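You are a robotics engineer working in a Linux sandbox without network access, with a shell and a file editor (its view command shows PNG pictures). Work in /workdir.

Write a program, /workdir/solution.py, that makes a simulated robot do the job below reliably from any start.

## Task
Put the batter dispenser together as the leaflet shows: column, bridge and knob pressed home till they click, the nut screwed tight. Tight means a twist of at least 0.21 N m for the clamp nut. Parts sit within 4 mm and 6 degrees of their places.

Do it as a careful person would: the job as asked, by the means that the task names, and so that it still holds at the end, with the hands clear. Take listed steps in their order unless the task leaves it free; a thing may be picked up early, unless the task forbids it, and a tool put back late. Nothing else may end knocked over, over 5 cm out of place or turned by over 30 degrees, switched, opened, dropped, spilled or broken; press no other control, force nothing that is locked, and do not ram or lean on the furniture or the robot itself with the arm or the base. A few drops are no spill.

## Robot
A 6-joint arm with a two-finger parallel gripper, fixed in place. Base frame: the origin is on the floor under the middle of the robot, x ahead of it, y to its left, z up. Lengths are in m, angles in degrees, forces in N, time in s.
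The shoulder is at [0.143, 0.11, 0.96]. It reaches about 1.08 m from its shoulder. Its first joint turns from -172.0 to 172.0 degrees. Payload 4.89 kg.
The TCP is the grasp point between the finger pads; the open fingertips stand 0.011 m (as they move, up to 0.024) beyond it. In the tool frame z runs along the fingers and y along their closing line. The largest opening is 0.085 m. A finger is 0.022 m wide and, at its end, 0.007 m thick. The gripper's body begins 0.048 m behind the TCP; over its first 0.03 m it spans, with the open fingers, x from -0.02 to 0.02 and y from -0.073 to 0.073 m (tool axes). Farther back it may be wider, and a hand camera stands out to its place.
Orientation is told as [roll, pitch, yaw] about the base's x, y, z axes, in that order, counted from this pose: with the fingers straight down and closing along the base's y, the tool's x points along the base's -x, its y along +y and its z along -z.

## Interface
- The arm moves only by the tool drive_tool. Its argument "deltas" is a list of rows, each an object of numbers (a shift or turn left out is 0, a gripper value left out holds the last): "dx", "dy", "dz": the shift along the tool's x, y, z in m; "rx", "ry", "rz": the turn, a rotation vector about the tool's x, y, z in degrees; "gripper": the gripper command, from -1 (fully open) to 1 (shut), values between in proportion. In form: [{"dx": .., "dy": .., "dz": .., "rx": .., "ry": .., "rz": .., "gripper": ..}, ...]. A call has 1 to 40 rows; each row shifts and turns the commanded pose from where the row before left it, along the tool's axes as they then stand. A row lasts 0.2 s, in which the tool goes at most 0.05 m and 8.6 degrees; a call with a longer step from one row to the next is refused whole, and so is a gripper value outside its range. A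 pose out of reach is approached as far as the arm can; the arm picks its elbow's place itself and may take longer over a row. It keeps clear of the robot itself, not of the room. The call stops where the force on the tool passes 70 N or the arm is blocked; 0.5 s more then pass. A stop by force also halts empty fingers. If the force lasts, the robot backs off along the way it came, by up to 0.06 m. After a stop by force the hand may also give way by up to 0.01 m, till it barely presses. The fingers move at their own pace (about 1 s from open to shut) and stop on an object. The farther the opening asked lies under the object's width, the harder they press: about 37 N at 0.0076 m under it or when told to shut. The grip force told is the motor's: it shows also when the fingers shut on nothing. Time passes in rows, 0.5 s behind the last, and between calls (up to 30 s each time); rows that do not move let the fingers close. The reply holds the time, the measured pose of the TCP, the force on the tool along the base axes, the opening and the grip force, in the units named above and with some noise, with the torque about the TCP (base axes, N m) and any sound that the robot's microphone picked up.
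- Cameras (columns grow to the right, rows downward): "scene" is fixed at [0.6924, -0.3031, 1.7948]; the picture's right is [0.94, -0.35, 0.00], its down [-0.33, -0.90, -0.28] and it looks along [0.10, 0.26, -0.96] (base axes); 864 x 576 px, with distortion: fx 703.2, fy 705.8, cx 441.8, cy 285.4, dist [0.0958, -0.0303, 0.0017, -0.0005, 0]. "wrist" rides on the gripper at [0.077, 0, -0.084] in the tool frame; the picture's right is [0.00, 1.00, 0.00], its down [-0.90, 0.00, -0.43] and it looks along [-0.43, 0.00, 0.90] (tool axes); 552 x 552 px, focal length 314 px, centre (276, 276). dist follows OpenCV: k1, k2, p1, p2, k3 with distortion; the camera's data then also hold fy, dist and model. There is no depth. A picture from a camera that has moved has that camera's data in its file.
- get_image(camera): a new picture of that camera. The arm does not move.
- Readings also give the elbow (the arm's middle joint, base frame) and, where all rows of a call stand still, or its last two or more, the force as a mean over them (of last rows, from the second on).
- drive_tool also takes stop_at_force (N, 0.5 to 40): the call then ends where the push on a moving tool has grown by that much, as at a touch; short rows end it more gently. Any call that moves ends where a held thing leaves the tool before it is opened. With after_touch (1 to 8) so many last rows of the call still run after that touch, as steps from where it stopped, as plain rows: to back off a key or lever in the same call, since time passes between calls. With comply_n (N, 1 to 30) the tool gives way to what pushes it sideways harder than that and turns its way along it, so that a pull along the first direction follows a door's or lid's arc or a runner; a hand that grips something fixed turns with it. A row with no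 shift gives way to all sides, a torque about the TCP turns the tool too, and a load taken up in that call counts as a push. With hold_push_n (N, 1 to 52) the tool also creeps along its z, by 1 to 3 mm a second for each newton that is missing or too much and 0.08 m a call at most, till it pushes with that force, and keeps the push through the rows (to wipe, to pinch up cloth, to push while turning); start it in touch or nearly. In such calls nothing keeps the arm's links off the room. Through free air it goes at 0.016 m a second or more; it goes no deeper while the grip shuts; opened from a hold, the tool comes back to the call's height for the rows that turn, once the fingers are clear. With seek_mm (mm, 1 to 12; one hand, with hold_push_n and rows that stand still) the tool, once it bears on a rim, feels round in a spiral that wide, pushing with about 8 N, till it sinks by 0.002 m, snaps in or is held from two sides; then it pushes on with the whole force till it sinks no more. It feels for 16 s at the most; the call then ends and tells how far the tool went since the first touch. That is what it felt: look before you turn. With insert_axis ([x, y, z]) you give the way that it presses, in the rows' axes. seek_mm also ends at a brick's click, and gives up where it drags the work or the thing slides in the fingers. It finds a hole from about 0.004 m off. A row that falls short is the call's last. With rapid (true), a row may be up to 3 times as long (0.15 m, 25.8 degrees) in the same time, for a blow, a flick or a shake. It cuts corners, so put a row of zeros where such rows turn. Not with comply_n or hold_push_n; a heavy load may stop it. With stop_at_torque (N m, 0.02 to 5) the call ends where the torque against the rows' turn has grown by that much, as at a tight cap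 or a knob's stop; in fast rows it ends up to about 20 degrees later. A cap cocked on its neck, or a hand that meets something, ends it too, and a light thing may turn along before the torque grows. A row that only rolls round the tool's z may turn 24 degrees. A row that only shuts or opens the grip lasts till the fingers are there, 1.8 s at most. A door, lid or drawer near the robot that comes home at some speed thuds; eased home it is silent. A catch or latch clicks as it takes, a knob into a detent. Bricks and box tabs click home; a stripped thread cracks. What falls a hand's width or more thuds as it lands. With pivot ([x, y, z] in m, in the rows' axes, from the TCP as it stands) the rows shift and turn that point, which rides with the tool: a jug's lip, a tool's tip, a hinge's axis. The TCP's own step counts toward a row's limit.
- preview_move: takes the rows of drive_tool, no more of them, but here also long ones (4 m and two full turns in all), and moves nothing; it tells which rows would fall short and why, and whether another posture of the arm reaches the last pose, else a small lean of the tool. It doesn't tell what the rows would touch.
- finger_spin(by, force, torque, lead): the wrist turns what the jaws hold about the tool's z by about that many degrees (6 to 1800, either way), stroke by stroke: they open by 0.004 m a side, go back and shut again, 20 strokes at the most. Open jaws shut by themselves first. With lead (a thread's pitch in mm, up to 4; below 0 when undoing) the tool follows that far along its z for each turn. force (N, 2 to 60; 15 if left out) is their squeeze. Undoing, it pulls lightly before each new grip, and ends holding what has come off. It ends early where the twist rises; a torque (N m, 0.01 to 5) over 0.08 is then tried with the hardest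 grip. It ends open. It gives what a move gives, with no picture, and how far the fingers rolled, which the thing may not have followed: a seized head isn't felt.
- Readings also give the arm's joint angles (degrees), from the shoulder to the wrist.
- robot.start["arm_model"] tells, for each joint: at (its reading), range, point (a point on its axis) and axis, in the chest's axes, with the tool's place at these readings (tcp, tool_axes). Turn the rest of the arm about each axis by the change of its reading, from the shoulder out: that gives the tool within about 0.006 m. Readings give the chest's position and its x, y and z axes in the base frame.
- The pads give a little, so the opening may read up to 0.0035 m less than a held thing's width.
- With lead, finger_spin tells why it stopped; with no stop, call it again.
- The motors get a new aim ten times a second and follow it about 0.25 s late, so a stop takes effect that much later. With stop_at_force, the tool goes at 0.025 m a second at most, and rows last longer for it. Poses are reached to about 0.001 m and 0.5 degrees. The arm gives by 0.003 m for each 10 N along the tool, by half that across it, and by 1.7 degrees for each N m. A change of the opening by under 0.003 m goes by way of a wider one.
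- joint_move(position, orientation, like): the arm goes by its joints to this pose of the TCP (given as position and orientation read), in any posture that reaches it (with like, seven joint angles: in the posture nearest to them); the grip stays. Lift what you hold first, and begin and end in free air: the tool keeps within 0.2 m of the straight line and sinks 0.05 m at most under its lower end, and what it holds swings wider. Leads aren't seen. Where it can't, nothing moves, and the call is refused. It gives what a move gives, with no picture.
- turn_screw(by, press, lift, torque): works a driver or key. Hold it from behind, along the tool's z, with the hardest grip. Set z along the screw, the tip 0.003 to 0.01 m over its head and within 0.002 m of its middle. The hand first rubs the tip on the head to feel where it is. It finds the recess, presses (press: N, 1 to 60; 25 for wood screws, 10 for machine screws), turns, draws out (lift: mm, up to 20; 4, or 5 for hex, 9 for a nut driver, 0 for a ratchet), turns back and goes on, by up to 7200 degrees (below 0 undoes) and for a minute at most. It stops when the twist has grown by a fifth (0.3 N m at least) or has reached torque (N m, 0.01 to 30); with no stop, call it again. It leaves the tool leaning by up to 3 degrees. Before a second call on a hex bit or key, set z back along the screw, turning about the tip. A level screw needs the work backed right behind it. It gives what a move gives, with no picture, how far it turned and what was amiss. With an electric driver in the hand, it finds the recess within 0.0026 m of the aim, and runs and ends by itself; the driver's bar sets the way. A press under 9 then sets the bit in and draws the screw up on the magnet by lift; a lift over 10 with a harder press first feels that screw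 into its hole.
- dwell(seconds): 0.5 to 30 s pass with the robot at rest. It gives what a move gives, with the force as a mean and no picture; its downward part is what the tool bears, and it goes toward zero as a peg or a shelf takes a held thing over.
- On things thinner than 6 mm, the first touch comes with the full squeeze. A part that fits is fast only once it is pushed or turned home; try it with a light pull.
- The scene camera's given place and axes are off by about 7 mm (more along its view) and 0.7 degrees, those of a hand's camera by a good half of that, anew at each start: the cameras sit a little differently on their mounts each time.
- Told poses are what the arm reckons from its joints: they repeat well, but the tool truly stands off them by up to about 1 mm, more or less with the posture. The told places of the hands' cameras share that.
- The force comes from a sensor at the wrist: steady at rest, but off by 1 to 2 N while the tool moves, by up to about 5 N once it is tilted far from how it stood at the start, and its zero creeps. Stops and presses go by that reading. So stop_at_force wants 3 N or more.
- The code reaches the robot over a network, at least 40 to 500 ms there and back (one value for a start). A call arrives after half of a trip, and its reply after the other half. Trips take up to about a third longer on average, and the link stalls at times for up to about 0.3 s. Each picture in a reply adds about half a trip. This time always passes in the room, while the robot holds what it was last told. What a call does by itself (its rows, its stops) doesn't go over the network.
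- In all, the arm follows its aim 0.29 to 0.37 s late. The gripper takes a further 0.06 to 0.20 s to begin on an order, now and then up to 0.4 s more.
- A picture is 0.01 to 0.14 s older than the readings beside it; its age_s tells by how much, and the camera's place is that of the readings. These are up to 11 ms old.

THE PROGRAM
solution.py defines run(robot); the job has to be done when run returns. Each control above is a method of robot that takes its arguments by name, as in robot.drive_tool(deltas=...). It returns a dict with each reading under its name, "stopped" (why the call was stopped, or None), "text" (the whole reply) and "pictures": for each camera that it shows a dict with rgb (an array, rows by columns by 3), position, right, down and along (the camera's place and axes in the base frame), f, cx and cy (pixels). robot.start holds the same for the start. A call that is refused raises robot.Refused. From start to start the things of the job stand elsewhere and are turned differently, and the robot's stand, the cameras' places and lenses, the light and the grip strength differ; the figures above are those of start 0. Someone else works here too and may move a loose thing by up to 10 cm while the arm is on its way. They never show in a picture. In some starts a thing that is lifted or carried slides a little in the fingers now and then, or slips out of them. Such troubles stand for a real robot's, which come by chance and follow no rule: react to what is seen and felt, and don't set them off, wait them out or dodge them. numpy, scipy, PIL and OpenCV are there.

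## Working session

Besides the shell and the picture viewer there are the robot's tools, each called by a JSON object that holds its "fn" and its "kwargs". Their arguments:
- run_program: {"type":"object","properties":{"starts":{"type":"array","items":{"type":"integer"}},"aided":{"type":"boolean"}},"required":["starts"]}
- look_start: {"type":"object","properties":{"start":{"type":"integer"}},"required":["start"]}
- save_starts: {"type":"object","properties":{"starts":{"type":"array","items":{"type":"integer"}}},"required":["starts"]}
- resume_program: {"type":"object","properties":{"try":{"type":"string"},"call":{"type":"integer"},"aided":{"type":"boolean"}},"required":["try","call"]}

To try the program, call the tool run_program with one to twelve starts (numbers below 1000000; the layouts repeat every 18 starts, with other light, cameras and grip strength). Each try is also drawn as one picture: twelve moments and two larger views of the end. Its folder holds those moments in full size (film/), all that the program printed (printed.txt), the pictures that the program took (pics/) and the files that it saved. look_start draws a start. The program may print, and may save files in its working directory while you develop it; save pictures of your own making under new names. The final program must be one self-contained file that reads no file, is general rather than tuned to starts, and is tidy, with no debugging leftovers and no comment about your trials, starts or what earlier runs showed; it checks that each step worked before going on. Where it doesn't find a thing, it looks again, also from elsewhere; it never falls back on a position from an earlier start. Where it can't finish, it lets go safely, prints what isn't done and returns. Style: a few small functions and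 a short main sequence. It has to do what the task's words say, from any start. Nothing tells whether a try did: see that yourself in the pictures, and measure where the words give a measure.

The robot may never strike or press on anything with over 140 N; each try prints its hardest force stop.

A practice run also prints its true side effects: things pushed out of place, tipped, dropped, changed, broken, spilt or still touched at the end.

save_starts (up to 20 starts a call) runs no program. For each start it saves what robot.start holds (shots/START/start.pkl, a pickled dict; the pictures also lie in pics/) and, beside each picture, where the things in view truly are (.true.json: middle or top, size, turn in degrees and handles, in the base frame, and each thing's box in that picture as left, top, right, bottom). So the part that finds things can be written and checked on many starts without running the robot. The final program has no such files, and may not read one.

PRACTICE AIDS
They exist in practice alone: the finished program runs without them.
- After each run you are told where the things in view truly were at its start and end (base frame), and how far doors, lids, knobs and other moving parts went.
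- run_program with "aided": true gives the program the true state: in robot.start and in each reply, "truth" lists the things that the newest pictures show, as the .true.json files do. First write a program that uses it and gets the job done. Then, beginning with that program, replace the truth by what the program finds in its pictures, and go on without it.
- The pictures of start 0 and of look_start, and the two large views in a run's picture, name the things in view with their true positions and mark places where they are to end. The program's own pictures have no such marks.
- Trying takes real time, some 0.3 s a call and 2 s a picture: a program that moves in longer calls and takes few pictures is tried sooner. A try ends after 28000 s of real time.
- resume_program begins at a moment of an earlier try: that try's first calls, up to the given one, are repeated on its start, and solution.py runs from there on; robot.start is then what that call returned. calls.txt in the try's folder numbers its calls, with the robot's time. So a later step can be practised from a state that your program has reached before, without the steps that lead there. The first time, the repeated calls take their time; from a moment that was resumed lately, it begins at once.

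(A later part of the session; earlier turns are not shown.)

```bash
cd /workdir; wc -l dev/src/*.py; ls; ls runs 2>/dev/null | tail -20
```

```text
  135 dev/src/a_geometry.py
   81 dev/src/b_parts.py
  178 dev/src/c_vision.py
  155 dev/src/d_arm.py
  126 dev/src/e_find.py
   85 dev/src/f_plan.py
  270 dev/src/g_job.py
   90 dev/src/z_dev.py
 1120 total
dev
pics
runs
shots
solution.py
start0
tmp
015_start0
016_start5
017_start10
017_start5
017_start7
018_start0
018_start1
018_start10
018_start11
018_start12
018_start13
018_start2
018_start3
018_start4
018_start6
018_start8
018_start9
900_start10
900_start3
900_start5
```

```bash
cd /workdir; cat dev/src/a_geometry.py dev/src/b_parts.py dev/src/c_vision.py
```

```text
"""Puts the batter dispenser together. Lengths are in mm, angles in degrees, forces in N."""
from collections import namedtuple
from copy import copy
from functools import lru_cache
from itertools import combinations, pairwise, product

import cv2
import numpy as np
from numpy.linalg import inv, norm
from scipy.optimize import least_squares
from scipy.spatial.transform import Rotation


# ---------------------------------------------------------------- frames and shapes

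def pose(x=0, y=0, z=0, rx=0, ry=0, rz=0):
    """The frame that is shifted by x, y, z and turned by the rotation vector rx, ry, rz."""
    frame = np.eye(4)
    frame[:3, :3] = cv2.Rodrigues(np.radians([rx, ry, rz]))[0]
    frame[:3, 3] = x, y, z
    return frame


def numbers(frame):
    """The six numbers from which pose() makes this frame."""
    return np.r_[frame[:3, 3], Rotation.from_matrix(frame[:3, :3]).as_rotvec(degrees=True)]


def apart(a, b):
    """The shift and the turn between two frames."""
    change = numbers(inv(a) @ b)
    return norm(change[:3]), norm(change[3:])


def put(frame, points):
    return points @ frame[:3, :3].T + frame[:3, 3]


def unit(vectors):
    return vectors / np.maximum(norm(vectors, axis=-1, keepdims=True), 1e-9)


def line(a, b):
    """Samples along a straight edge: each row is a point and the way along the edge to the end of its share."""
    count = int(np.clip(norm(b - a) / 3, 2, 16))
    share = (np.arange(count)[:, None] + 0.5) / count
    return np.c_[a + share * (b - a), np.tile((b - a) / count / 2, (count, 1))]


def beyond(*excesses):
    """The signed distance to a body, from the distances past each of its bounds."""
    return np.sqrt(sum(np.maximum(e, 0) ** 2 for e in excesses)) + np.minimum(np.max(excesses, axis=0), 0)


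class Block:
    def __init__(self, length, width, low, high, x=0, y=0):
        self.centre = np.array([x, y, (low + high) / 2])
        self.half = np.array([length, width, high - low]) / 2

    def distance(self, points, open_top=False):
        x, y, z = (points - self.centre).T
        return beyond(abs(x) - self.half[0], abs(y) - self.half[1], (-z if open_top else abs(z)) - self.half[2])

    def corners(self):
        return self.centre + self.half * np.array(list(product((-1, 1), repeat=3)))

    def edges(self):
        return [line(a, b) for a, b in combinations(self.corners(), 2) if np.count_nonzero(a != b) == 1]

    def flanks(self, eye):
        return []


class Cone:
    def __init__(self, foot, head, low, high, x=0, y=0):
        self.centre = np.array([x, y, (low + high) / 2])
        self.half = np.array([max(foot, head), max(foot, head), high - low]) / 2
        self.radius, self.slope = (foot + head) / 4, (head - foot) / 2 / (high - low)

    def rim(self, angle, side):
        z = side * self.half[2]
        radius = self.radius + self.slope * z
        return self.centre + np.stack([radius * np.cos(angle), radius * np.sin(angle), z + 0 * angle], axis=-1)

    def distance(self, points, open_top=False):
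        x, y, z = (points - self.centre).T
        radius = self.radius + self.slope * np.clip(z, -self.half[2], self.half[2])
        return beyond((np.hypot(x, y) - radius) / np.hypot(1, self.slope), (-z if open_top else abs(z)) - self.half[2])

    def edges(self):
        angle, step = np.linspace(0, 2 * np.pi, int(np.clip(self.radius * 2.5, 14, 48)), endpoint=False, retstep=True)
        return [np.c_[self.rim(angle, side), (self.rim(angle + step, side) - self.rim(angle - step, side)) / 4] for side in (-1, 1)]

    def flanks(self, eye):
        """The two lines where the round side turns away from the eye."""
        x, y, z = eye - self.centre
        share = (self.radius + self.slope * z) / max(np.hypot(x, y), 1e-6)
        angles = [np.arctan2(y, x) + side * np.arccos(share) for side in (-1, 1) if abs(share) < 1]
        return [line(self.rim(angle, -1), self.rim(angle, 1)) for angle in angles]


class Shape:
    """Solids, less hollows that are open to the top."""

    def __init__(self, *solids, hollows=()):
        self.solids, self.hollows = solids, tuple(hollows)
        self.low = np.min([s.centre - s.half for s in solids], axis=0)
        self.high = np.max([s.centre + s.half for s in solids], axis=0)
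        self.middle = (self.low + self.high) / 2
        edges = np.vstack([edge for body in solids + self.hollows for edge in body.edges()])
        along = unit(edges[:, 3:])
        across = unit(np.cross(along, np.where(abs(along[:, 2:]) < 0.5, [0, 0, 1], [1, 0, 0])))
        around = [np.cos(a) * across + np.sin(a) * np.cross(along, across) for a in np.radians(range(5, 360, 10))]
        filled = sum(self.distance(edges[:, :3] + 0.3 * way) < 0 for way in around)
        self.creases = edges[(filled % 36 != 0) & (abs(filled - 18) > 3)]

    def distance(self, points):
        inside = np.min([solid.distance(points) for solid in self.solids], axis=0)
        return np.max([inside] + [-hollow.distance(points, True) for hollow in self.hollows], axis=0)

    def outline(self, eye):
        return np.vstack([self.creases] + [flank for solid in self.solids for flank in solid.flanks(eye)])


def distances(things, points, limit):
    """How far each point is from the nearest of the things (pairs of shape and frame), up to the limit."""
    found = np.full(len(points), float(limit))
    for shape, frame in things:
        local = put(inv(frame), points)
        near = ((local > shape.low - limit) & (local < shape.high + limit)).all(axis=1)
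        if near.any():
            found[near] = np.minimum(found[near], shape.distance(local[near]))
    return found


# ---------------------------------------------------------------- the parts, each with its foot at z = 0

SHAPES = {
    "bench": Shape(Block(3000, 2000, -40, 0), Block(3000, 200, 0, 280, y=480)),
    "base": Shape(Block(190, 110, 0, 20), Block(40, 40, 20, 42, -65),
                  hollows=[Block(20.6, 20.6, 6, 42, -65), Block(82, 58, 14, 20, 30)]),
    "board": Shape(Block(480, 160, 0, 8), Block(36, 36, 8, 28, -214, 40), Block(32, 32, 8, 30, -156, 40),
                   Block(7.5, 55, 8, 18, -195, -43.5), Block(7.5, 55, 8, 18, -135, -43.5),
                   Block(7, 50, 8, 18, -10, -44), Block(7, 50, 8, 18, 30, -44), Cone(10, 10, 8, 22, 100, -47),
                   hollows=[Block(22, 22, 8, 28, -214, 40), Cone(14, 14, 8, 30, -156, 40)]),
    "pan": Shape(Block(80, 56, 0, 18), hollows=[Block(75, 51, 4, 18)]),
    "grate": Shape(Block(71, 4, 0, 26, 0, -22), Block(71, 4, 0, 26, 0, 22), Block(71, 48, 22, 26)),
    "column": Shape(Block(20, 20, 0, 130), Block(14, 14, 130, 153), Cone(8, 8, 153, 170)),
    "arm": Shape(Block(147, 60, 0, 12), Block(32, 32, 12, 24, -53.5),
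                 hollows=[Cone(50.5, 50.5, 0, 12, 41.5), Block(15, 15, 0, 24, -53.5)]),
    "nut": Shape(Cone(19, 19, 0, 4.5), Cone(27.6, 26.6, 4.5, 16), hollows=[Cone(8.4, 8.4, 0, 16)]),
    "hopper": Shape(Cone(48, 48, 0, 22), Cone(56, 90, 22, 65), Cone(90, 90, 65, 107),
                    Block(30, 11, 87, 93, 59), Cone(12, 12, 45, 90, 71),
                    hollows=[Cone(16, 16, 0, 24), Cone(50, 84, 24, 65), Cone(84, 84, 65, 107)]),
    "rod": Shape(Cone(12, 12, 0, 138), Cone(12, 9, 138, 140), Cone(24, 24, 18, 22), Cone(22, 22, 55, 58)),
    "spring": Shape(Cone(18.4, 18.4, 0, 36), hollows=[Cone(14, 14, 0, 36)]),
    "bridge": Shape(Block(98, 26, 8, 19), Block(6, 20, 0, 8, -37), Block(6, 20, 0, 8, 37),
                    hollows=[Cone(13.5, 13.5, 8, 17), Cone(13.5, 17, 17, 19)]),
    "knob": Shape(Cone(23, 23, 0, 8), Cone(23, 30, 8, 13), Cone(30, 30, 13, 25), Cone(30, 19, 25, 29), Cone(19, 6, 29, 30)),
}


# seat: its place in the base's frame; guide: the part that it goes into or over; entry: how far it has to come down
# there; symmetry: the turn that leaves it as it was; width, band: the size and the heights of what the fingers take
# hold of; grips: where they may do so, closing along y; home: its own place on the draining board, if it has one.
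Part = namedtuple("Part", "seat guide entry symmetry width band grips home")
ACROSS = [pose(rz=turn) for turn in (0, 180)]
SQUARE = [pose(rz=turn) for turn in range(0, 360, 90)]
ROUND = [pose(rz=turn) for turn in range(0, 360, 15)]
RIM = [pose(rz=turn) @ pose(y=43.5) @ side for turn in range(-45, 226, 15) for side in ACROSS]
PARTS = {
    "pan": Part(pose(30, 0, 14), "base", 6, 180, 56, (8, 18), ACROSS, pose(-70, 40, 8)),
    "grate": Part(pose(30, 0, 18), "pan", 14, 180, 48, (16.5, 26), ACROSS, pose(40, 40, 8)),
    "column": Part(pose(-65, 0, 6), "base", 36, 90, 20, (104, 130), SQUARE, pose(-214, 40, 8)),
    "arm": Part(pose(-11.5, 0, 136), "column", 40, 360, 32, (14, 24), [pose(-53.5) @ g for g in ACROSS], None),
    "nut": Part(pose(-65, 0, 167.8), "column", 8, 15, 28, (3.5, 16), ROUND, None),
    "hopper": Part(pose(30, 0, 126), "arm", 50, 360, 5, (81, 107), RIM, pose(155, 33, 8)),
    "rod": Part(pose(30, 0, 132), "hopper", 101, 15, 12, (104, 140), ROUND, pose(-156, 40, 12)),
    "spring": Part(pose(30, 0, 193), "rod", 79, 15, 19, (14, 36), ROUND, None),
    "bridge": Part(pose(30, 0, 225), "rod", 39, 180, 26, (9, 19), ACROSS, pose(10, -44, 10)),
    "knob": Part(pose(30, 0, 260), "rod", 12, 15, 30, (9, 25), ROUND, None),
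}
CLICKING = ("column", "bridge", "knob")
NUT_SEAT = pose(-65, 0, 160)


def fingertip(opening):
    """How far the fingertips stand beyond the TCP."""
    return min(24.6, np.sqrt(57.15 ** 2 - (opening / 2 - 5) ** 2) - 32.1)


def fingers(opening):
    """The blocks of the fingers and their links, in the tool's frame."""
    tip, inner = fingertip(opening), opening / 2
    return [Block(38, 138, -104, -48)] + [block for side in (-1, 1) for block in (
        Block(22, 7, tip - 38, tip, y=side * (inner + 3.5)),
        Block(16, 13, tip - 42, tip - 5, y=side * (inner + 6.5)),
        Block(36, 31, -50, tip - 42, y=side * (inner + 15.5)),
        Block(16, 24, -50, -34, y=side * min(inner + 40, 60)))]


@lru_cache(maxsize=None)
def hand(opening):
    """The whole gripper with its camera, in the tool's frame."""
    return Shape(Block(24, 36, -120, -83, -43), Block(58, 26, -122, -84, 67), Cone(76, 76, -170, -102), *fingers(opening))


@lru_cache(maxsize=None)
def skin(shape):
    """Points spread over the surface of a shape."""
    grids = [np.meshgrid(*(np.linspace(c - h, c + h, int(h / 3.5) + 2) for c, h in zip(solid.centre, solid.half)))
             for solid in shape.solids]
    points = np.vstack([np.reshape(grid, (3, -1)).T for grid in grids] + [shape.creases[:, :3]])
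    return points[abs(shape.distance(points)) < 1]


# ---------------------------------------------------------------- seeing

GREY, RED, MINT = ((-0.2, -0.25), (0.2, 0.25)), ((0.22, -0.3), (3, 0.5)), ((-2, -0.4), (-0.1, 0.3))
TINTS = {"base": MINT, "arm": RED, "knob": RED}
RAY = np.r_[np.arange(1, 60, 2.0), np.arange(62, 260, 4.0)]


class View:
    """One picture, with the place of its camera."""

    def __init__(self, picture, tool=None, opening=None):
        self.tool, self.opening = tool, opening
        self.frame = pose(*np.multiply(picture["position"], 1000))
        self.frame[:3, :3] = Rotation.from_matrix(np.c_[picture["right"], picture["down"], picture["along"]]).as_matrix()
        self.lens = np.array([[picture["f"], 0, picture["cx"]], [0, picture.get("fy", picture["f"]), picture["cy"]], [0, 0, 1]])
        rgb = cv2.undistort(picture["rgb"], self.lens, np.asarray(picture["dist"])) if "dist" in picture else picture["rgb"]
        self.image = cv2.GaussianBlur(rgb.astype(np.float32), (0, 0), 0.7)
        hues = np.log((self.image[..., ::2] + 5) / (self.image[..., 1:2] + 5))
        self.hues = hues - np.median(hues[self.image[..., 1] > self.image[..., 1].mean()], axis=0)
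        across, down = (cv2.Sobel(self.image, -1, *order, scale=1 / 8) for order in ((1, 0), (0, 1)))
        slope = across + 1j * down
        strength = (abs(slope) ** 2).sum(axis=2)
        self.grain = np.sqrt(np.median(strength))
        # Squaring doubles the angle, so that an edge counts alike whichever of its sides is the brighter.
        self.field = ((slope ** 2).sum(axis=2) / (strength + (3 * self.grain + 2) ** 2)).astype(np.complex64)
        self.shift(pose())

    def shift(self, correction):
        """Correct the camera's place, and mark the pixels that the fingers leave clear."""
        self.frame = self.frame @ correction
        clear = np.pad(np.ones(np.subtract(self.field.shape, 8), np.uint8), 4)
        for block in fingers(self.opening) if self.tool is not None else ():
            pixels = self.project(self.tool, block.corners())
            cv2.fillConvexPoly(clear, cv2.convexHull(np.c_[pixels.real, pixels.imag].astype(np.int32)), 0)
        self.clear = cv2.erode(clear, np.ones((5, 5))) > 0

    def without(self, things):
        """This view, less the edges that the things account for."""
        clear = self.clear.astype(np.uint8)
        for shape, frame in things:
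            edges = self.visible(shape, frame, [])
            ends = np.stack([self.project(frame, edges[:, :3] + side * edges[:, 3:]) for side in (-1, 1)], axis=1)
            cv2.polylines(clear, np.rint(np.stack([ends.real, ends.imag], axis=2)).astype(np.int32), False, 0, 3)
        view = copy(self)
        view.clear = clear > 0
        return view

    def project(self, frames, points):
        """The pixels (column + 1j * row) at which the points of one or many frames show."""
        matrix = (self.lens @ inv(self.frame)[:3] @ frames).astype(points.dtype)
        seen = matrix[..., :3] @ points.T + matrix[..., 3:]
        return (seen[..., 0, :] + 1j * seen[..., 1, :]) / np.maximum(seen[..., 2, :], 1)

    def normals(self, frames, edges):
        """The pixels of edge samples, and the directions across the edges there."""
        pixels = self.project(frames, edges[:, :3])
        along = self.project(frames, edges[:, :3] + edges[:, 3:]) - pixels
        return pixels, 1j * along / (abs(along) + 1e-6)

    def index(self, pixels):
        """The rows and columns of the pixels; those outside the picture fall on its border."""
        rows, columns = self.field.shape
        return np.clip(pixels.imag + 0.5, 0, rows - 1).astype(int), np.clip(pixels.real + 0.5, 0, columns - 1).astype(int)

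    def tinted(self, points, tint):
        """Which of the points show with red and blue, each against green, within the tint's bounds."""
        at = self.index(self.project(np.eye(4), points))
        return self.clear[at] & ((self.hues[at] > tint[0]) & (self.hues[at] < tint[1])).all(axis=1)

    def visible(self, shape, frame, others, anywhere=False):
        """The samples of a shape's edges that this picture can show; or, anywhere, all that face the camera."""
        edges = shape.outline(put(inv(frame), self.frame[:3, 3]))
        edges = edges[self.clear[self.index(self.project(frame, edges[:, :3]))] | anywhere]
        points = put(frame, edges[:, :3])
        sight = self.frame[:3, 3] - points
        reach = np.minimum(RAY, norm(sight, axis=1, keepdims=True) - 35)
        rays = points[:, None] + reach[..., None] * unit(sight)[:, None]
        depth = distances([(shape, frame), *others], rays.reshape(-1, 3), 0)
        return edges[depth.reshape(len(edges), len(RAY)).min(axis=1) > -0.12]

    def agreement(self, frames, edges):
        """For each frame and sample, how well an edge in the picture runs along it: 1 at best, nan if it doesn't show."""
        pixels, across = self.normals(frames, edges.astype(np.float32))
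        at = self.index(pixels)
        return np.where(self.clear[at], (self.field[at] * across.conj() ** 2).real, np.nan)

    def snap(self, frame, edges, reach):
        """For each sample, the offset to the likeliest edge in the picture within reach; nan where there is none."""
        pixels, across = self.normals(frame, edges)
        steps = np.arange(-reach - 1, reach + 1.1, 0.5)
        profile = 0
        for aside in (-1.2j, 0, 1.2j):
            grid = (pixels[:, None] + (steps + aside) * across[:, None]).astype(np.complex64)
            profile = profile + cv2.remap(self.image, grid.real, grid.imag, cv2.INTER_CUBIC, borderMode=cv2.BORDER_REPLICATE) / 3
        slope = norm(profile[:, 2:] - profile[:, :-2], axis=2)
        left, middle, right = slope[:, :-2], slope[:, 1:-1], slope[:, 2:]
        peak = (middle >= left) & (middle > right) & (middle > 2.5 * self.grain + 1)
        offsets = steps[2:-2] + 0.25 * (left - right) / np.minimum(left - 2 * middle + right, -1e-6)
        best = (peak * np.sqrt(middle) * np.exp(-0.7 * (steps[2:-2] / reach) ** 2)).argmax(axis=1)
        return np.where(peak.any(axis=1), offsets[np.arange(len(best)), best], np.nan)


def fit(shape, frame, views, others, slack, reaches=(4, 3, 2), pivot=None, mount_slack=(0,) * 6):
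    """Move a shape till its edges lie on those in the pictures. slack tells how far it may be off in each of the six
    numbers about the pivot, mount_slack the same for the camera on its mount. Gives its frame and the camera's shift."""
    pivot = frame if pivot is None else pivot
    placed = inv(pivot) @ frame
    sizes = np.r_[slack, mount_slack].astype(float)
    free = np.diag(sizes)[:, sizes > 0]
    state = np.zeros(free.shape[1])

    def seen_by(view, values):
        change = free @ values
        return view.frame @ inv(view.frame @ pose(*change[6:])) @ pivot @ pose(*change[:6]) @ placed

    def misfit(values):
        return np.concatenate([((view.project(seen_by(view, values), points) - pixels) * across.conj()).real
                               for view, points, pixels, across in marks] + [0.7 * values])

    samples = [(view, view.visible(shape, frame, others)) for view in views]
    for reach in reaches:
        marks = []
        for view, edges in (pair for pair in samples if len(pair[1])):
            pixels, across = view.normals(seen_by(view, state), edges)
            offsets = view.snap(seen_by(view, state), edges, reach)
            found = np.isfinite(offsets)
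            marks.append((view, edges[found, :3], (pixels + offsets * across)[found], across[found]))
        for _ in range(4):
            error = misfit(state)
            weight = 1 / (1 + (error * 5 / reach) ** 2)
            weight[-len(state):] = 1
            slopes = np.array([(misfit(state + 1e-3 * step) - error) / 1e-3 for step in np.eye(len(state))])
            state = state - np.linalg.solve(slopes * weight @ slopes.T, slopes @ (weight * error))
    change = free @ state
    return pivot @ pose(*change[:6]) @ placed, pose(*change[6:])


def support(shape, frame, views, others):
    """The share of a shape's visible edges that the pictures bear out."""
    hits = total = 0
    for view in views:
        edges = view.visible(shape, frame, others)
        if len(edges):
            hits += np.count_nonzero((abs(view.snap(frame, edges, 1.5)) < 1.2) & (view.agreement(frame, edges) > 0.1))
            total += len(edges)
    return hits / (total + 10)


def likeliest(shape, frames, views, others):
    """Of many frames that lie near each other, the one that agrees best with the pictures, after its score."""
    middles = (frames @ np.r_[shape.middle, 1])[:, :3]
    typical = frames[norm(middles - middles.mean(axis=0), axis=1).argmin()]
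    showing = [view for view in views if view.clear[view.index(view.project(pose(), middles))].any()] or views[:1]
    marks = np.hstack([view.agreement(frames, view.visible(shape, typical, others, anywhere=True)) for view in showing])
    scores = np.nansum(marks, axis=1) / (np.isfinite(marks).sum(axis=1) + 40)
    return scores.max(), frames[scores.argmax()]


def spread(frame, spots):
    """Copies of a frame, moved to each of the spots."""
    frames = np.tile(frame, (len(spots), 1, 1))
    frames[:, :3, 3] = spots
    return frames


def grid(xs, ys, zs=(0,)):
    return np.stack(np.meshgrid(xs, ys, zs), axis=-1).reshape(-1, 3).astype(float)


def sweep(name, rests, spots, views):
    """The likeliest frames of a thing that lies in one of the given ways on one of the spots, best first."""
    spots = spots[np.any([view.tinted(spots + (0, 0, 12), TINTS.get(name, GREY)) for view in views], axis=0)]
    tiles = np.floor(spots[:, :2] / 70) @ (1, 1000)
    found = [likeliest(SHAPES[name], spread(rest, spots[tiles == tile] + rest[:3, 3]), views, [])
             for tile in np.unique(tiles) for rest in rests]
    return [frame for _, frame in sorted(found, key=lambda pair: -pair[0])]
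```

```bash
cd /workdir; cat dev/src/d_arm.py dev/src/e_find.py dev/src/f_plan.py
```

```text
# ---------------------------------------------------------------- moving

SHOULDER = np.array([60, 0, 960])
UPPER_ARM, FOREARM, WRIST_ASIDE, WRIST_BACK, TOOL_LENGTH, LINK_RADIUS = 425, 392, 134, 100, 242, 46
STRETCH, ROLL = 806, 166
DOWN = pose(ry=180)
Posture = namedtuple("Posture", "stretch bearing roll links")


class Failure(Exception):
    """The job can't be finished."""


class Trouble(Failure):
    """A step did not go as it should; it may be tried again."""


class Lost(Trouble):
    """A part is not where it was."""


def posture(tool):
    """How the arm stands for a pose of the tool: shoulder to wrist, first and last joint, and points along its links."""
    axis = tool[:3, 2]
    wrist = tool[:3, 3] - TOOL_LENGTH * axis - SHOULDER
    bearing = np.arctan2(wrist[1], wrist[0]) - np.arcsin(min(1, WRIST_ASIDE / norm(wrist[:2])))
    side = np.array([-np.sin(bearing), np.cos(bearing), 0])
    knuckle = wrist + WRIST_BACK * unit(np.cross(side, axis))
    end = knuckle - WRIST_ASIDE * side
    along = min(UPPER_ARM, (UPPER_ARM ** 2 - FOREARM ** 2 + end @ end) / (2 * norm(end)))
    elbow = along * unit(end) + np.sqrt(UPPER_ARM ** 2 - along ** 2) * np.cross(unit(end), side)
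    joints = [wrist + 100 * axis, wrist - 20 * axis, wrist, knuckle, knuckle + 20 * side, end - 20 * side, end, elbow]
    links = SHOULDER + np.vstack([np.linspace(a, b, int(norm(b - a) / 25) + 2) for a, b in pairwise(joints)])
    return Posture(norm(end), np.degrees(bearing), np.degrees(np.arctan2(*side @ tool[:3, :2])), links)


def clearance(tool, points, things, limit=30):
    """The gap between the things and the arm with the given points on its tool; far below 0 if it can't get there."""
    stands = posture(tool)
    if stands.stretch > STRETCH + 1 or abs(stands.roll) > ROLL + 6:
        return -100
    return min(distances(things, put(tool, points), limit).min(),
               distances(things, stands.links, limit + LINK_RADIUS).min() - LINK_RADIUS)


def drawn_in(tool):
    """The pose, moved toward the robot as far as is needed to reach it."""
    while (excess := posture(tool).stretch - STRETCH) > 0.5:
        tool = pose(*unit(SHOULDER[:2] - tool[:2, 3]) * excess) @ tool
    return tool


def coordinates(tool):
    """Position, tilt and turn of the tool, counted so that the last joint stays in range between any two poses."""
    stands = posture(tool)
    _, _, z, w = Rotation.from_matrix((tool @ DOWN)[:3, :3]).as_quat()
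    about = stands.bearing - stands.roll
    turn = about + (2 * np.degrees(np.arctan2(z, w)) - about + 180) % 360 - 180
    return np.r_[numbers(tool @ DOWN @ pose(rz=-turn))[:5], turn]


def leg(start, goal, step):
    """The poses along a straight way, one for each row."""
    a, b = coordinates(start), coordinates(goal)
    count = int(max(norm((b - a)[:3]) / step, (norm((b - a)[3:5]) + abs(b - a)[5]) / 7.5)) + 1
    return [pose(*c[:5]) @ pose(rz=c[5]) @ DOWN for c in np.linspace(a, b, count + 1)[1:]]


def route(start, goal, points, things):
    """The lowest way up, across and down that keeps clear of the things."""
    options = []
    for height in np.arange(min(start[2, 3], goal[2, 3]), 1300, 30):
        corners = [drawn_in(pose(z=max(0, height - end[2, 3])) @ end) for end in (start, goal)]
        legs = [[drawn_in(f) for f in leg(a, b, 30)] for a, b in pairwise([start, *corners, goal])]
        up, across, down = (min(clearance(f, points, things) for f in frames) for frames in legs)
        options.append((min(up + 28, across, down + 28), [f for frames in legs for f in frames + frames[-1:]]))
        if options[-1][0] >= 28:
            break
    gap, frames = max(options, key=lambda option: option[0])
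    if gap < 8:
        raise Trouble("there is no clear way")
    return frames


class Arm:
    """The robot, with what it knows of the things around it."""

    def __init__(self, robot):
        self.robot = robot
        self.places = {}
        self.built = ["base"]
        self.held, self.in_hand = None, None
        self.mount = pose()
        self.clicks = 0
        self.read(robot.start)

    def read(self, reply):
        self.reply = reply
        self.tool = pose(*np.multiply(reply["position"], 1000))
        self.tool[:3, :3] = Rotation.from_euler("xyz", reply["orientation"], degrees=True).as_matrix() @ DOWN[:3, :3]
        self.opening = round(1000 * reply["opening"])
        heard = str(reply.get("heard", ""))
        self.clicks += heard.count("snap") - heard.count("pop")
        dev_reply(self)  # DEV

    def things(self, *left_out):
        return [(SHAPES[name], frame) for name, frame in self.places.items() if name not in (self.held, *left_out)]

    def send(self, rows, **options):
        """Run the rows; tells why they were stopped, if they were."""
        for first in range(0, len(rows), 40):
            self.read(self.robot.drive_tool(deltas=rows[first:first + 40], **options))
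            if self.held and (self.opening < PARTS[self.held].width - 3.5 or "left the tool" in str(self.reply["stopped"])):
                name, self.held = self.held, None
                self.places[name] = self.tool @ self.in_hand
                raise Lost(f"the {name} slipped out of the fingers")
            if self.reply["stopped"]:
                break
        return self.reply["stopped"]

    def follow(self, frames, rest=0, **options):
        steps = [numbers(inv(a) @ b) / (1000, 1000, 1000, 1, 1, 1) for a, b in pairwise([self.tool, *frames])]
        rows = [dict(zip(("dx", "dy", "dz", "rx", "ry", "rz"), step.tolist())) for step in steps]
        return self.send(rows + [{}] * rest, **options)

    def move(self, goal, step=12, rest=0, **options):
        return self.follow(leg(self.tool, goal, step), rest, **options)

    def travel(self, goal):
        points = skin(hand(self.opening))
        if self.held:
            points = np.vstack([points, put(self.in_hand, skin(SHAPES[self.held]))])
        if self.follow(route(self.tool, goal, points, self.things()), rest=2):
            raise Trouble(f"the arm was stopped on its way: {self.reply['stopped']}")

    def grip(self, opening):
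        self.send([{"gripper": 1 - 2 * min(opening, 85) / 85}])

    def look(self, tool=None):
        if tool is not None:
            self.travel(tool)
        view = View(self.robot.get_image(camera="wrist")["pictures"]["wrist"], self.tool, self.opening)
        view.shift(self.mount)
        return view

    def look_at(self, point, distance, turns=(0,), lean=0):
        """Point the fingers at the spot, leaning by at least so much, and take a picture at each turn of the last joint."""
        outward = pose(*point, rz=np.degrees(np.arctan2(*(point - SHOULDER)[1::-1])))
        for farther, more in product((0, 50, 100, 150), range(0, 56, 5)):
            tools = [outward @ pose(ry=-lean - more) @ pose(z=distance + farther, rz=turn) @ DOWN for turn in turns]
            if all(clearance(tool, skin(hand(self.opening)), self.things()) >= 28 for tool in tools):
                return [self.look(tool) for tool in tools]
        raise Trouble("there is no place to look from")


# ---------------------------------------------------------------- finding the things

BENCH_HEIGHT = 740
AS_EXPECTED, BORNE_OUT = 0.3, 0.4
FLAT, FREE = (4, 4, 0.2, 0, 0, 3), (6, 6, 8, 10, 10, 5)


def tilt(frame):
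    return np.degrees(np.arccos(np.clip(frame[2, 2], -1, 1)))


def centre(name, frame):
    """A level frame at the middle of the thing."""
    return pose(*put(frame, SHAPES[name].middle))


def resting(name, attitude, step):
    """The frames of a thing that lies in the given way with its middle over the origin, at each turn that differs."""
    foot = put(attitude, skin(SHAPES[name]))[:, 2].min()
    rest = pose(*-put(attitude, SHAPES[name].middle)[:2], -foot) @ attitude
    symmetry = PARTS[name].symmetry if name in PARTS and abs(attitude[2, 2]) > 0.99 else 360
    return [pose(rz=turn) @ rest for turn in range(0, symmetry if symmetry > 15 else 1, step)]


def recognise(arm, name, guesses, views, needed=BORNE_OUT):
    """Fit the guesses to the pictures, and note the best as the thing's place if the pictures bear it out."""
    shape, others, options = SHAPES[name], arm.things(name), [(0, None)]
    for guess in guesses:
        free = name == "arm" or tilt(guess) > 2
        frame = fit(shape, guess, views, others, FREE if free else FLAT, (9, 6, 4, 3, 2) if free else (4, 3, 2), centre(name, guess))[0]
        options.append((support(shape, frame, views, others), frame))
    score, frame = max(options, key=lambda option: option[0])
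    dev_seen(arm, name, frame, score, views)  # DEV
    if score > needed:
        arm.places[name] = frame
    return score > needed


def confirm(arm, name, views, radius=9):
    """See whether the thing is within a small shift and turn of its known place, and note just where."""
    frame = arm.places[name]
    pivot, shifts = centre(name, frame), grid(*[np.arange(-radius, radius + 1, 1.0)] * 2)
    turned = [pivot @ pose(rz=turn) @ inv(pivot) @ frame for turn in (-6, -4, -2, 0, 2, 4, 6)]
    frames = np.vstack([spread(f, f[:3, 3] + shifts) for f in turned])
    return recognise(arm, name, [likeliest(SHAPES[name], frames, views, arm.things(name))[1]], views, AS_EXPECTED)


def ground(arm, name):
    """The spots on the bench, the board and the base where a thing could lie."""
    spots = put(arm.places["board"], grid(np.arange(-480, 430, 2.5), np.arange(-140, 370, 2.5)))
    for under, top in (("board", 8), ("base", 20)):
        if under != name:
            spots[(abs(put(inv(arm.places[under]), spots)) < SHAPES[under].high)[:, :2].all(axis=1), 2] += top
    left_out = arm.built if name == "base" else ["base"]
    return spots[distances(arm.things(name, "bench", "board", *left_out), spots + (0, 0, 9), 6) >= 6]


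def search(arm, name, views):
    """Find a thing in the pictures: where it was last, or else anywhere on and around the board."""
    views = [view.without(arm.things(name, "bench")) for view in views]
    if name in arm.places and confirm(arm, name, views):
        return True
    arm.places.pop(name, None)
    guesses = sweep(name, resting(name, pose(), 6), ground(arm, name), views)[:8]
    if name == "arm":
        tilts = [pose(z=12, rx=rx, ry=ry) for rx, ry in product((-16, 0, 16), (-9, 0, 9))]
        guesses += [guess @ pose(rz=turn) @ tipped for guess in guesses[:2] for turn in (0, 180) for tipped in tilts]
    return recognise(arm, name, guesses, views)


def survey(arm, needed, views=()):
    """Look over the board and find the parts that are still loose; look from elsewhere till the needed ones are found."""
    names = sorted(set(PARTS) - set(arm.built), key=lambda name: (name not in arm.places, name))
    for turn, aside in ((0, 0), (80, 120), (-80, -50)):
        spots = put(arm.places["board"], np.array([(-260, aside, 0), (0, aside - 30, 0), (250, aside - 40, 0)]))
        views = [*views, *(view for spot in spots for view in arm.look_at(spot, 230, [turn]))]
        dev_survey(arm, views)  # DEV
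        names = [name for name in names if not search(arm, name, views)]
        if not set(names) & set(needed):
            return
        views = []
    raise Failure(f"the {' and the '.join(names)} can't be found")


def find_base(arm):
    """Find the base in the scene camera's picture, moving the arm out of the way if need be."""
    spots = grid(np.arange(-300, 1200, 4), np.arange(-1000, 1000, 4), [BENCH_HEIGHT])
    picture = arm.robot.start["pictures"]["scene"]
    for swing in (30, -60, 0):
        views = [View(picture)]
        if recognise(arm, "base", sweep("base", resting("base", pose(), 5), spots, views)[:6], views):
            return
        arm.travel(pose(rz=swing) @ drawn_in(pose(z=max(0, 1200 - arm.tool[2, 3])) @ arm.tool))
        picture = arm.robot.get_image(camera="scene")["pictures"]["scene"]
    raise Failure("the base can't be found")


def set_board(arm, board):
    arm.places.update(bench=board, board=board)
    arm.places.update({name: board @ part.home for name, part in PARTS.items() if part.home is not None})


def calibrate(arm):
    """Look at the base from several sides, to learn its place and how the hand camera sits on its mount."""
    set_board(arm, arm.places["base"] @ pose(y=-175))
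    views = arm.look_at(arm.places["base"][:3, 3], 250)
    confirm(arm, "base", views, radius=36)
    base = arm.places["base"]
    set_board(arm, base @ pose(y=-175))
    middle = put(base, np.array([0, 0, 20]))
    views += arm.look_at(middle, 130, lean=35) + arm.look_at(middle, 85, (-135, -45, 45, 135))
    dev_calibration(arm, views)  # DEV
    for reaches in ((30, 22, 16, 11, 7, 5), (4, 3, 2)):
        base, shift = fit(SHAPES["base"], base, views, arm.things("base"), (10, 10, 10, 0, 0, 2), reaches,
                          mount_slack=(4, 4, 4, 0.4, 0.4, 0.4))
        arm.mount = arm.mount @ shift
        for view in views:
            view.shift(shift)
    dev_note("mount", numbers(arm.mount) * (1, 1, 1, 10, 10, 10), numbers(base))  # DEV
    set_board(arm, base @ pose(y=-175))
    if not recognise(arm, "base", [base], views) or not confirm(arm, "board", views, radius=30):
        raise Failure("the hand camera doesn't show the base and the draining board")
    set_board(arm, arm.places["board"])
    return views


# ---------------------------------------------------------------- choosing a grip

BACK, LIFT, HOVER, SLACK = 70, 32, 26, 14
LEANS = (0, 7, 14, 21, 28, 35, 42, 48)


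def grasp(grip, width, band, lean):
    """The tool's frame for a grip, leaning about the closing line, with no corner of a fingertip below the band."""
    inset = min(13, (band[1] - band[0]) / 2)
    height = band[0] + inset * np.cos(np.radians(lean)) + 11 * abs(np.sin(np.radians(lean)))
    return grip @ pose(z=height, ry=lean) @ DOWN @ pose(z=inset - fingertip(width))


def room(tool, width, rise, own, others):
    """How much room the hand has to come to a grip on the thing `own`, and to rise from there; below 0 if none."""
    shut, wide = skin(hand(width)), skin(hand(width + SLACK))
    if tool[2, 2] > -0.5 or abs(posture(tool).roll) > ROLL or posture(pose(z=rise + 5) @ tool).stretch > STRETCH:
        return -1
    checks = [(tool @ pose(z=-back), wide, [own] + others) for back in (0, BACK + 5, 25, 50)]
    checks += [(pose(z=up) @ tool, shut, others) for up in (0, rise / 2, rise)]
    if any(clearance(*check, limit=2) < 0.7 for check in checks):
        return -1
    return clearance(tool @ pose(z=-12), wide, others, limit=12)


def seats(arm, name):
    """The frames in which the part sits right: in line with the part that guides it, and turned as the base is."""
    part, base = PARTS[name], arm.places["base"]
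    seat = base @ part.seat
    if part.guide != "base":
        joint = PARTS["column" if part.guide == "column" else name].seat[:3, 3]
        seat[:2, 3] += (put(arm.places[part.guide] @ inv(PARTS[part.guide].seat), joint) - put(base, joint))[:2]
    return [seat @ pose(rz=turn) for turn in range(0, 360, part.symmetry)]


def spare_places(arm, name):
    """Frames in which the part can stand on the clear bench beside the base, those nearest to the robot first."""
    spots = put(arm.places["board"], grid((-215, -170, 170, 230), (170, 230, 290)))
    for spot in sorted(spots, key=lambda spot: norm(spot - SHOULDER)):
        for rest in resting(name, pose(), 30):
            frame = pose(*spot) @ rest
            if distances(arm.things(name, "bench"), put(frame, skin(SHAPES[name])), 25).min() >= 25:
                yield frame


def best_grip(arm, name, start, goals, rise):
    """The grip with the least lean that has room both at the start and at one of the goals; None if there is none."""
    part, shape, others = PARTS[name], SHAPES[name], arm.things(name)
    options, at_goal = [], {}
    for lean in LEANS:
        for grip, side in product(part.grips, {lean, -lean}):
            tool = grasp(grip, part.width, part.band, side)
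            here = room(start @ tool, part.width, LIFT, (shape, start), others)
            for goal in goals if here > 0 else ():
                key = tuple(np.round(goal @ tool, 2).ravel())
                if key not in at_goal:
                    at_goal[key] = room(goal @ tool, part.width, rise, (shape, goal), others)
                if at_goal[key] > 0:
                    rolls = abs(posture(start @ tool).roll) + abs(posture(goal @ tool).roll)
                    options.append((min(here, 9) + min(at_goal[key], 9) - lean / 7 - rolls / 400, tool))
        if options and max(option[0] for option in options) > 16.5 - lean / 7:
            break
    return max(options, key=lambda option: option[0], default=(0, None))[1]


def plan(arm, name):
    """A grip that takes the part to its seat. Failing that, a grip and a spare place from which it can be taken there."""
    start, goals, rise = arm.places[name], seats(arm, name), PARTS[name].entry + HOVER
    if (tool := best_grip(arm, name, start, goals, rise)) is not None:
        return tool, None
    for spare in spare_places(arm, name):
        if best_grip(arm, name, spare, goals, rise) is not None and (tool := best_grip(arm, name, start, [spare], HOVER)) is not None:
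            return tool, spare
    raise Failure(f"there is no way to grip the {name}")


def within_reach(arm, goals, rise):
    """The one of the goals to which the held part is best taken as it sits in the fingers; None if there is none."""
    width, shape, others = PARTS[arm.held].width, SHAPES[arm.held], arm.things()
    options = [(min(room(tool, width, rise, (shape, goal), others), 9) - abs(posture(tool).roll) / 400, goal)
               for goal in goals for tool in [goal @ inv(arm.in_hand)]]
    gap, goal = max(options, key=lambda option: option[0], default=(-1, None))
    return goal if gap > -1 else None
```

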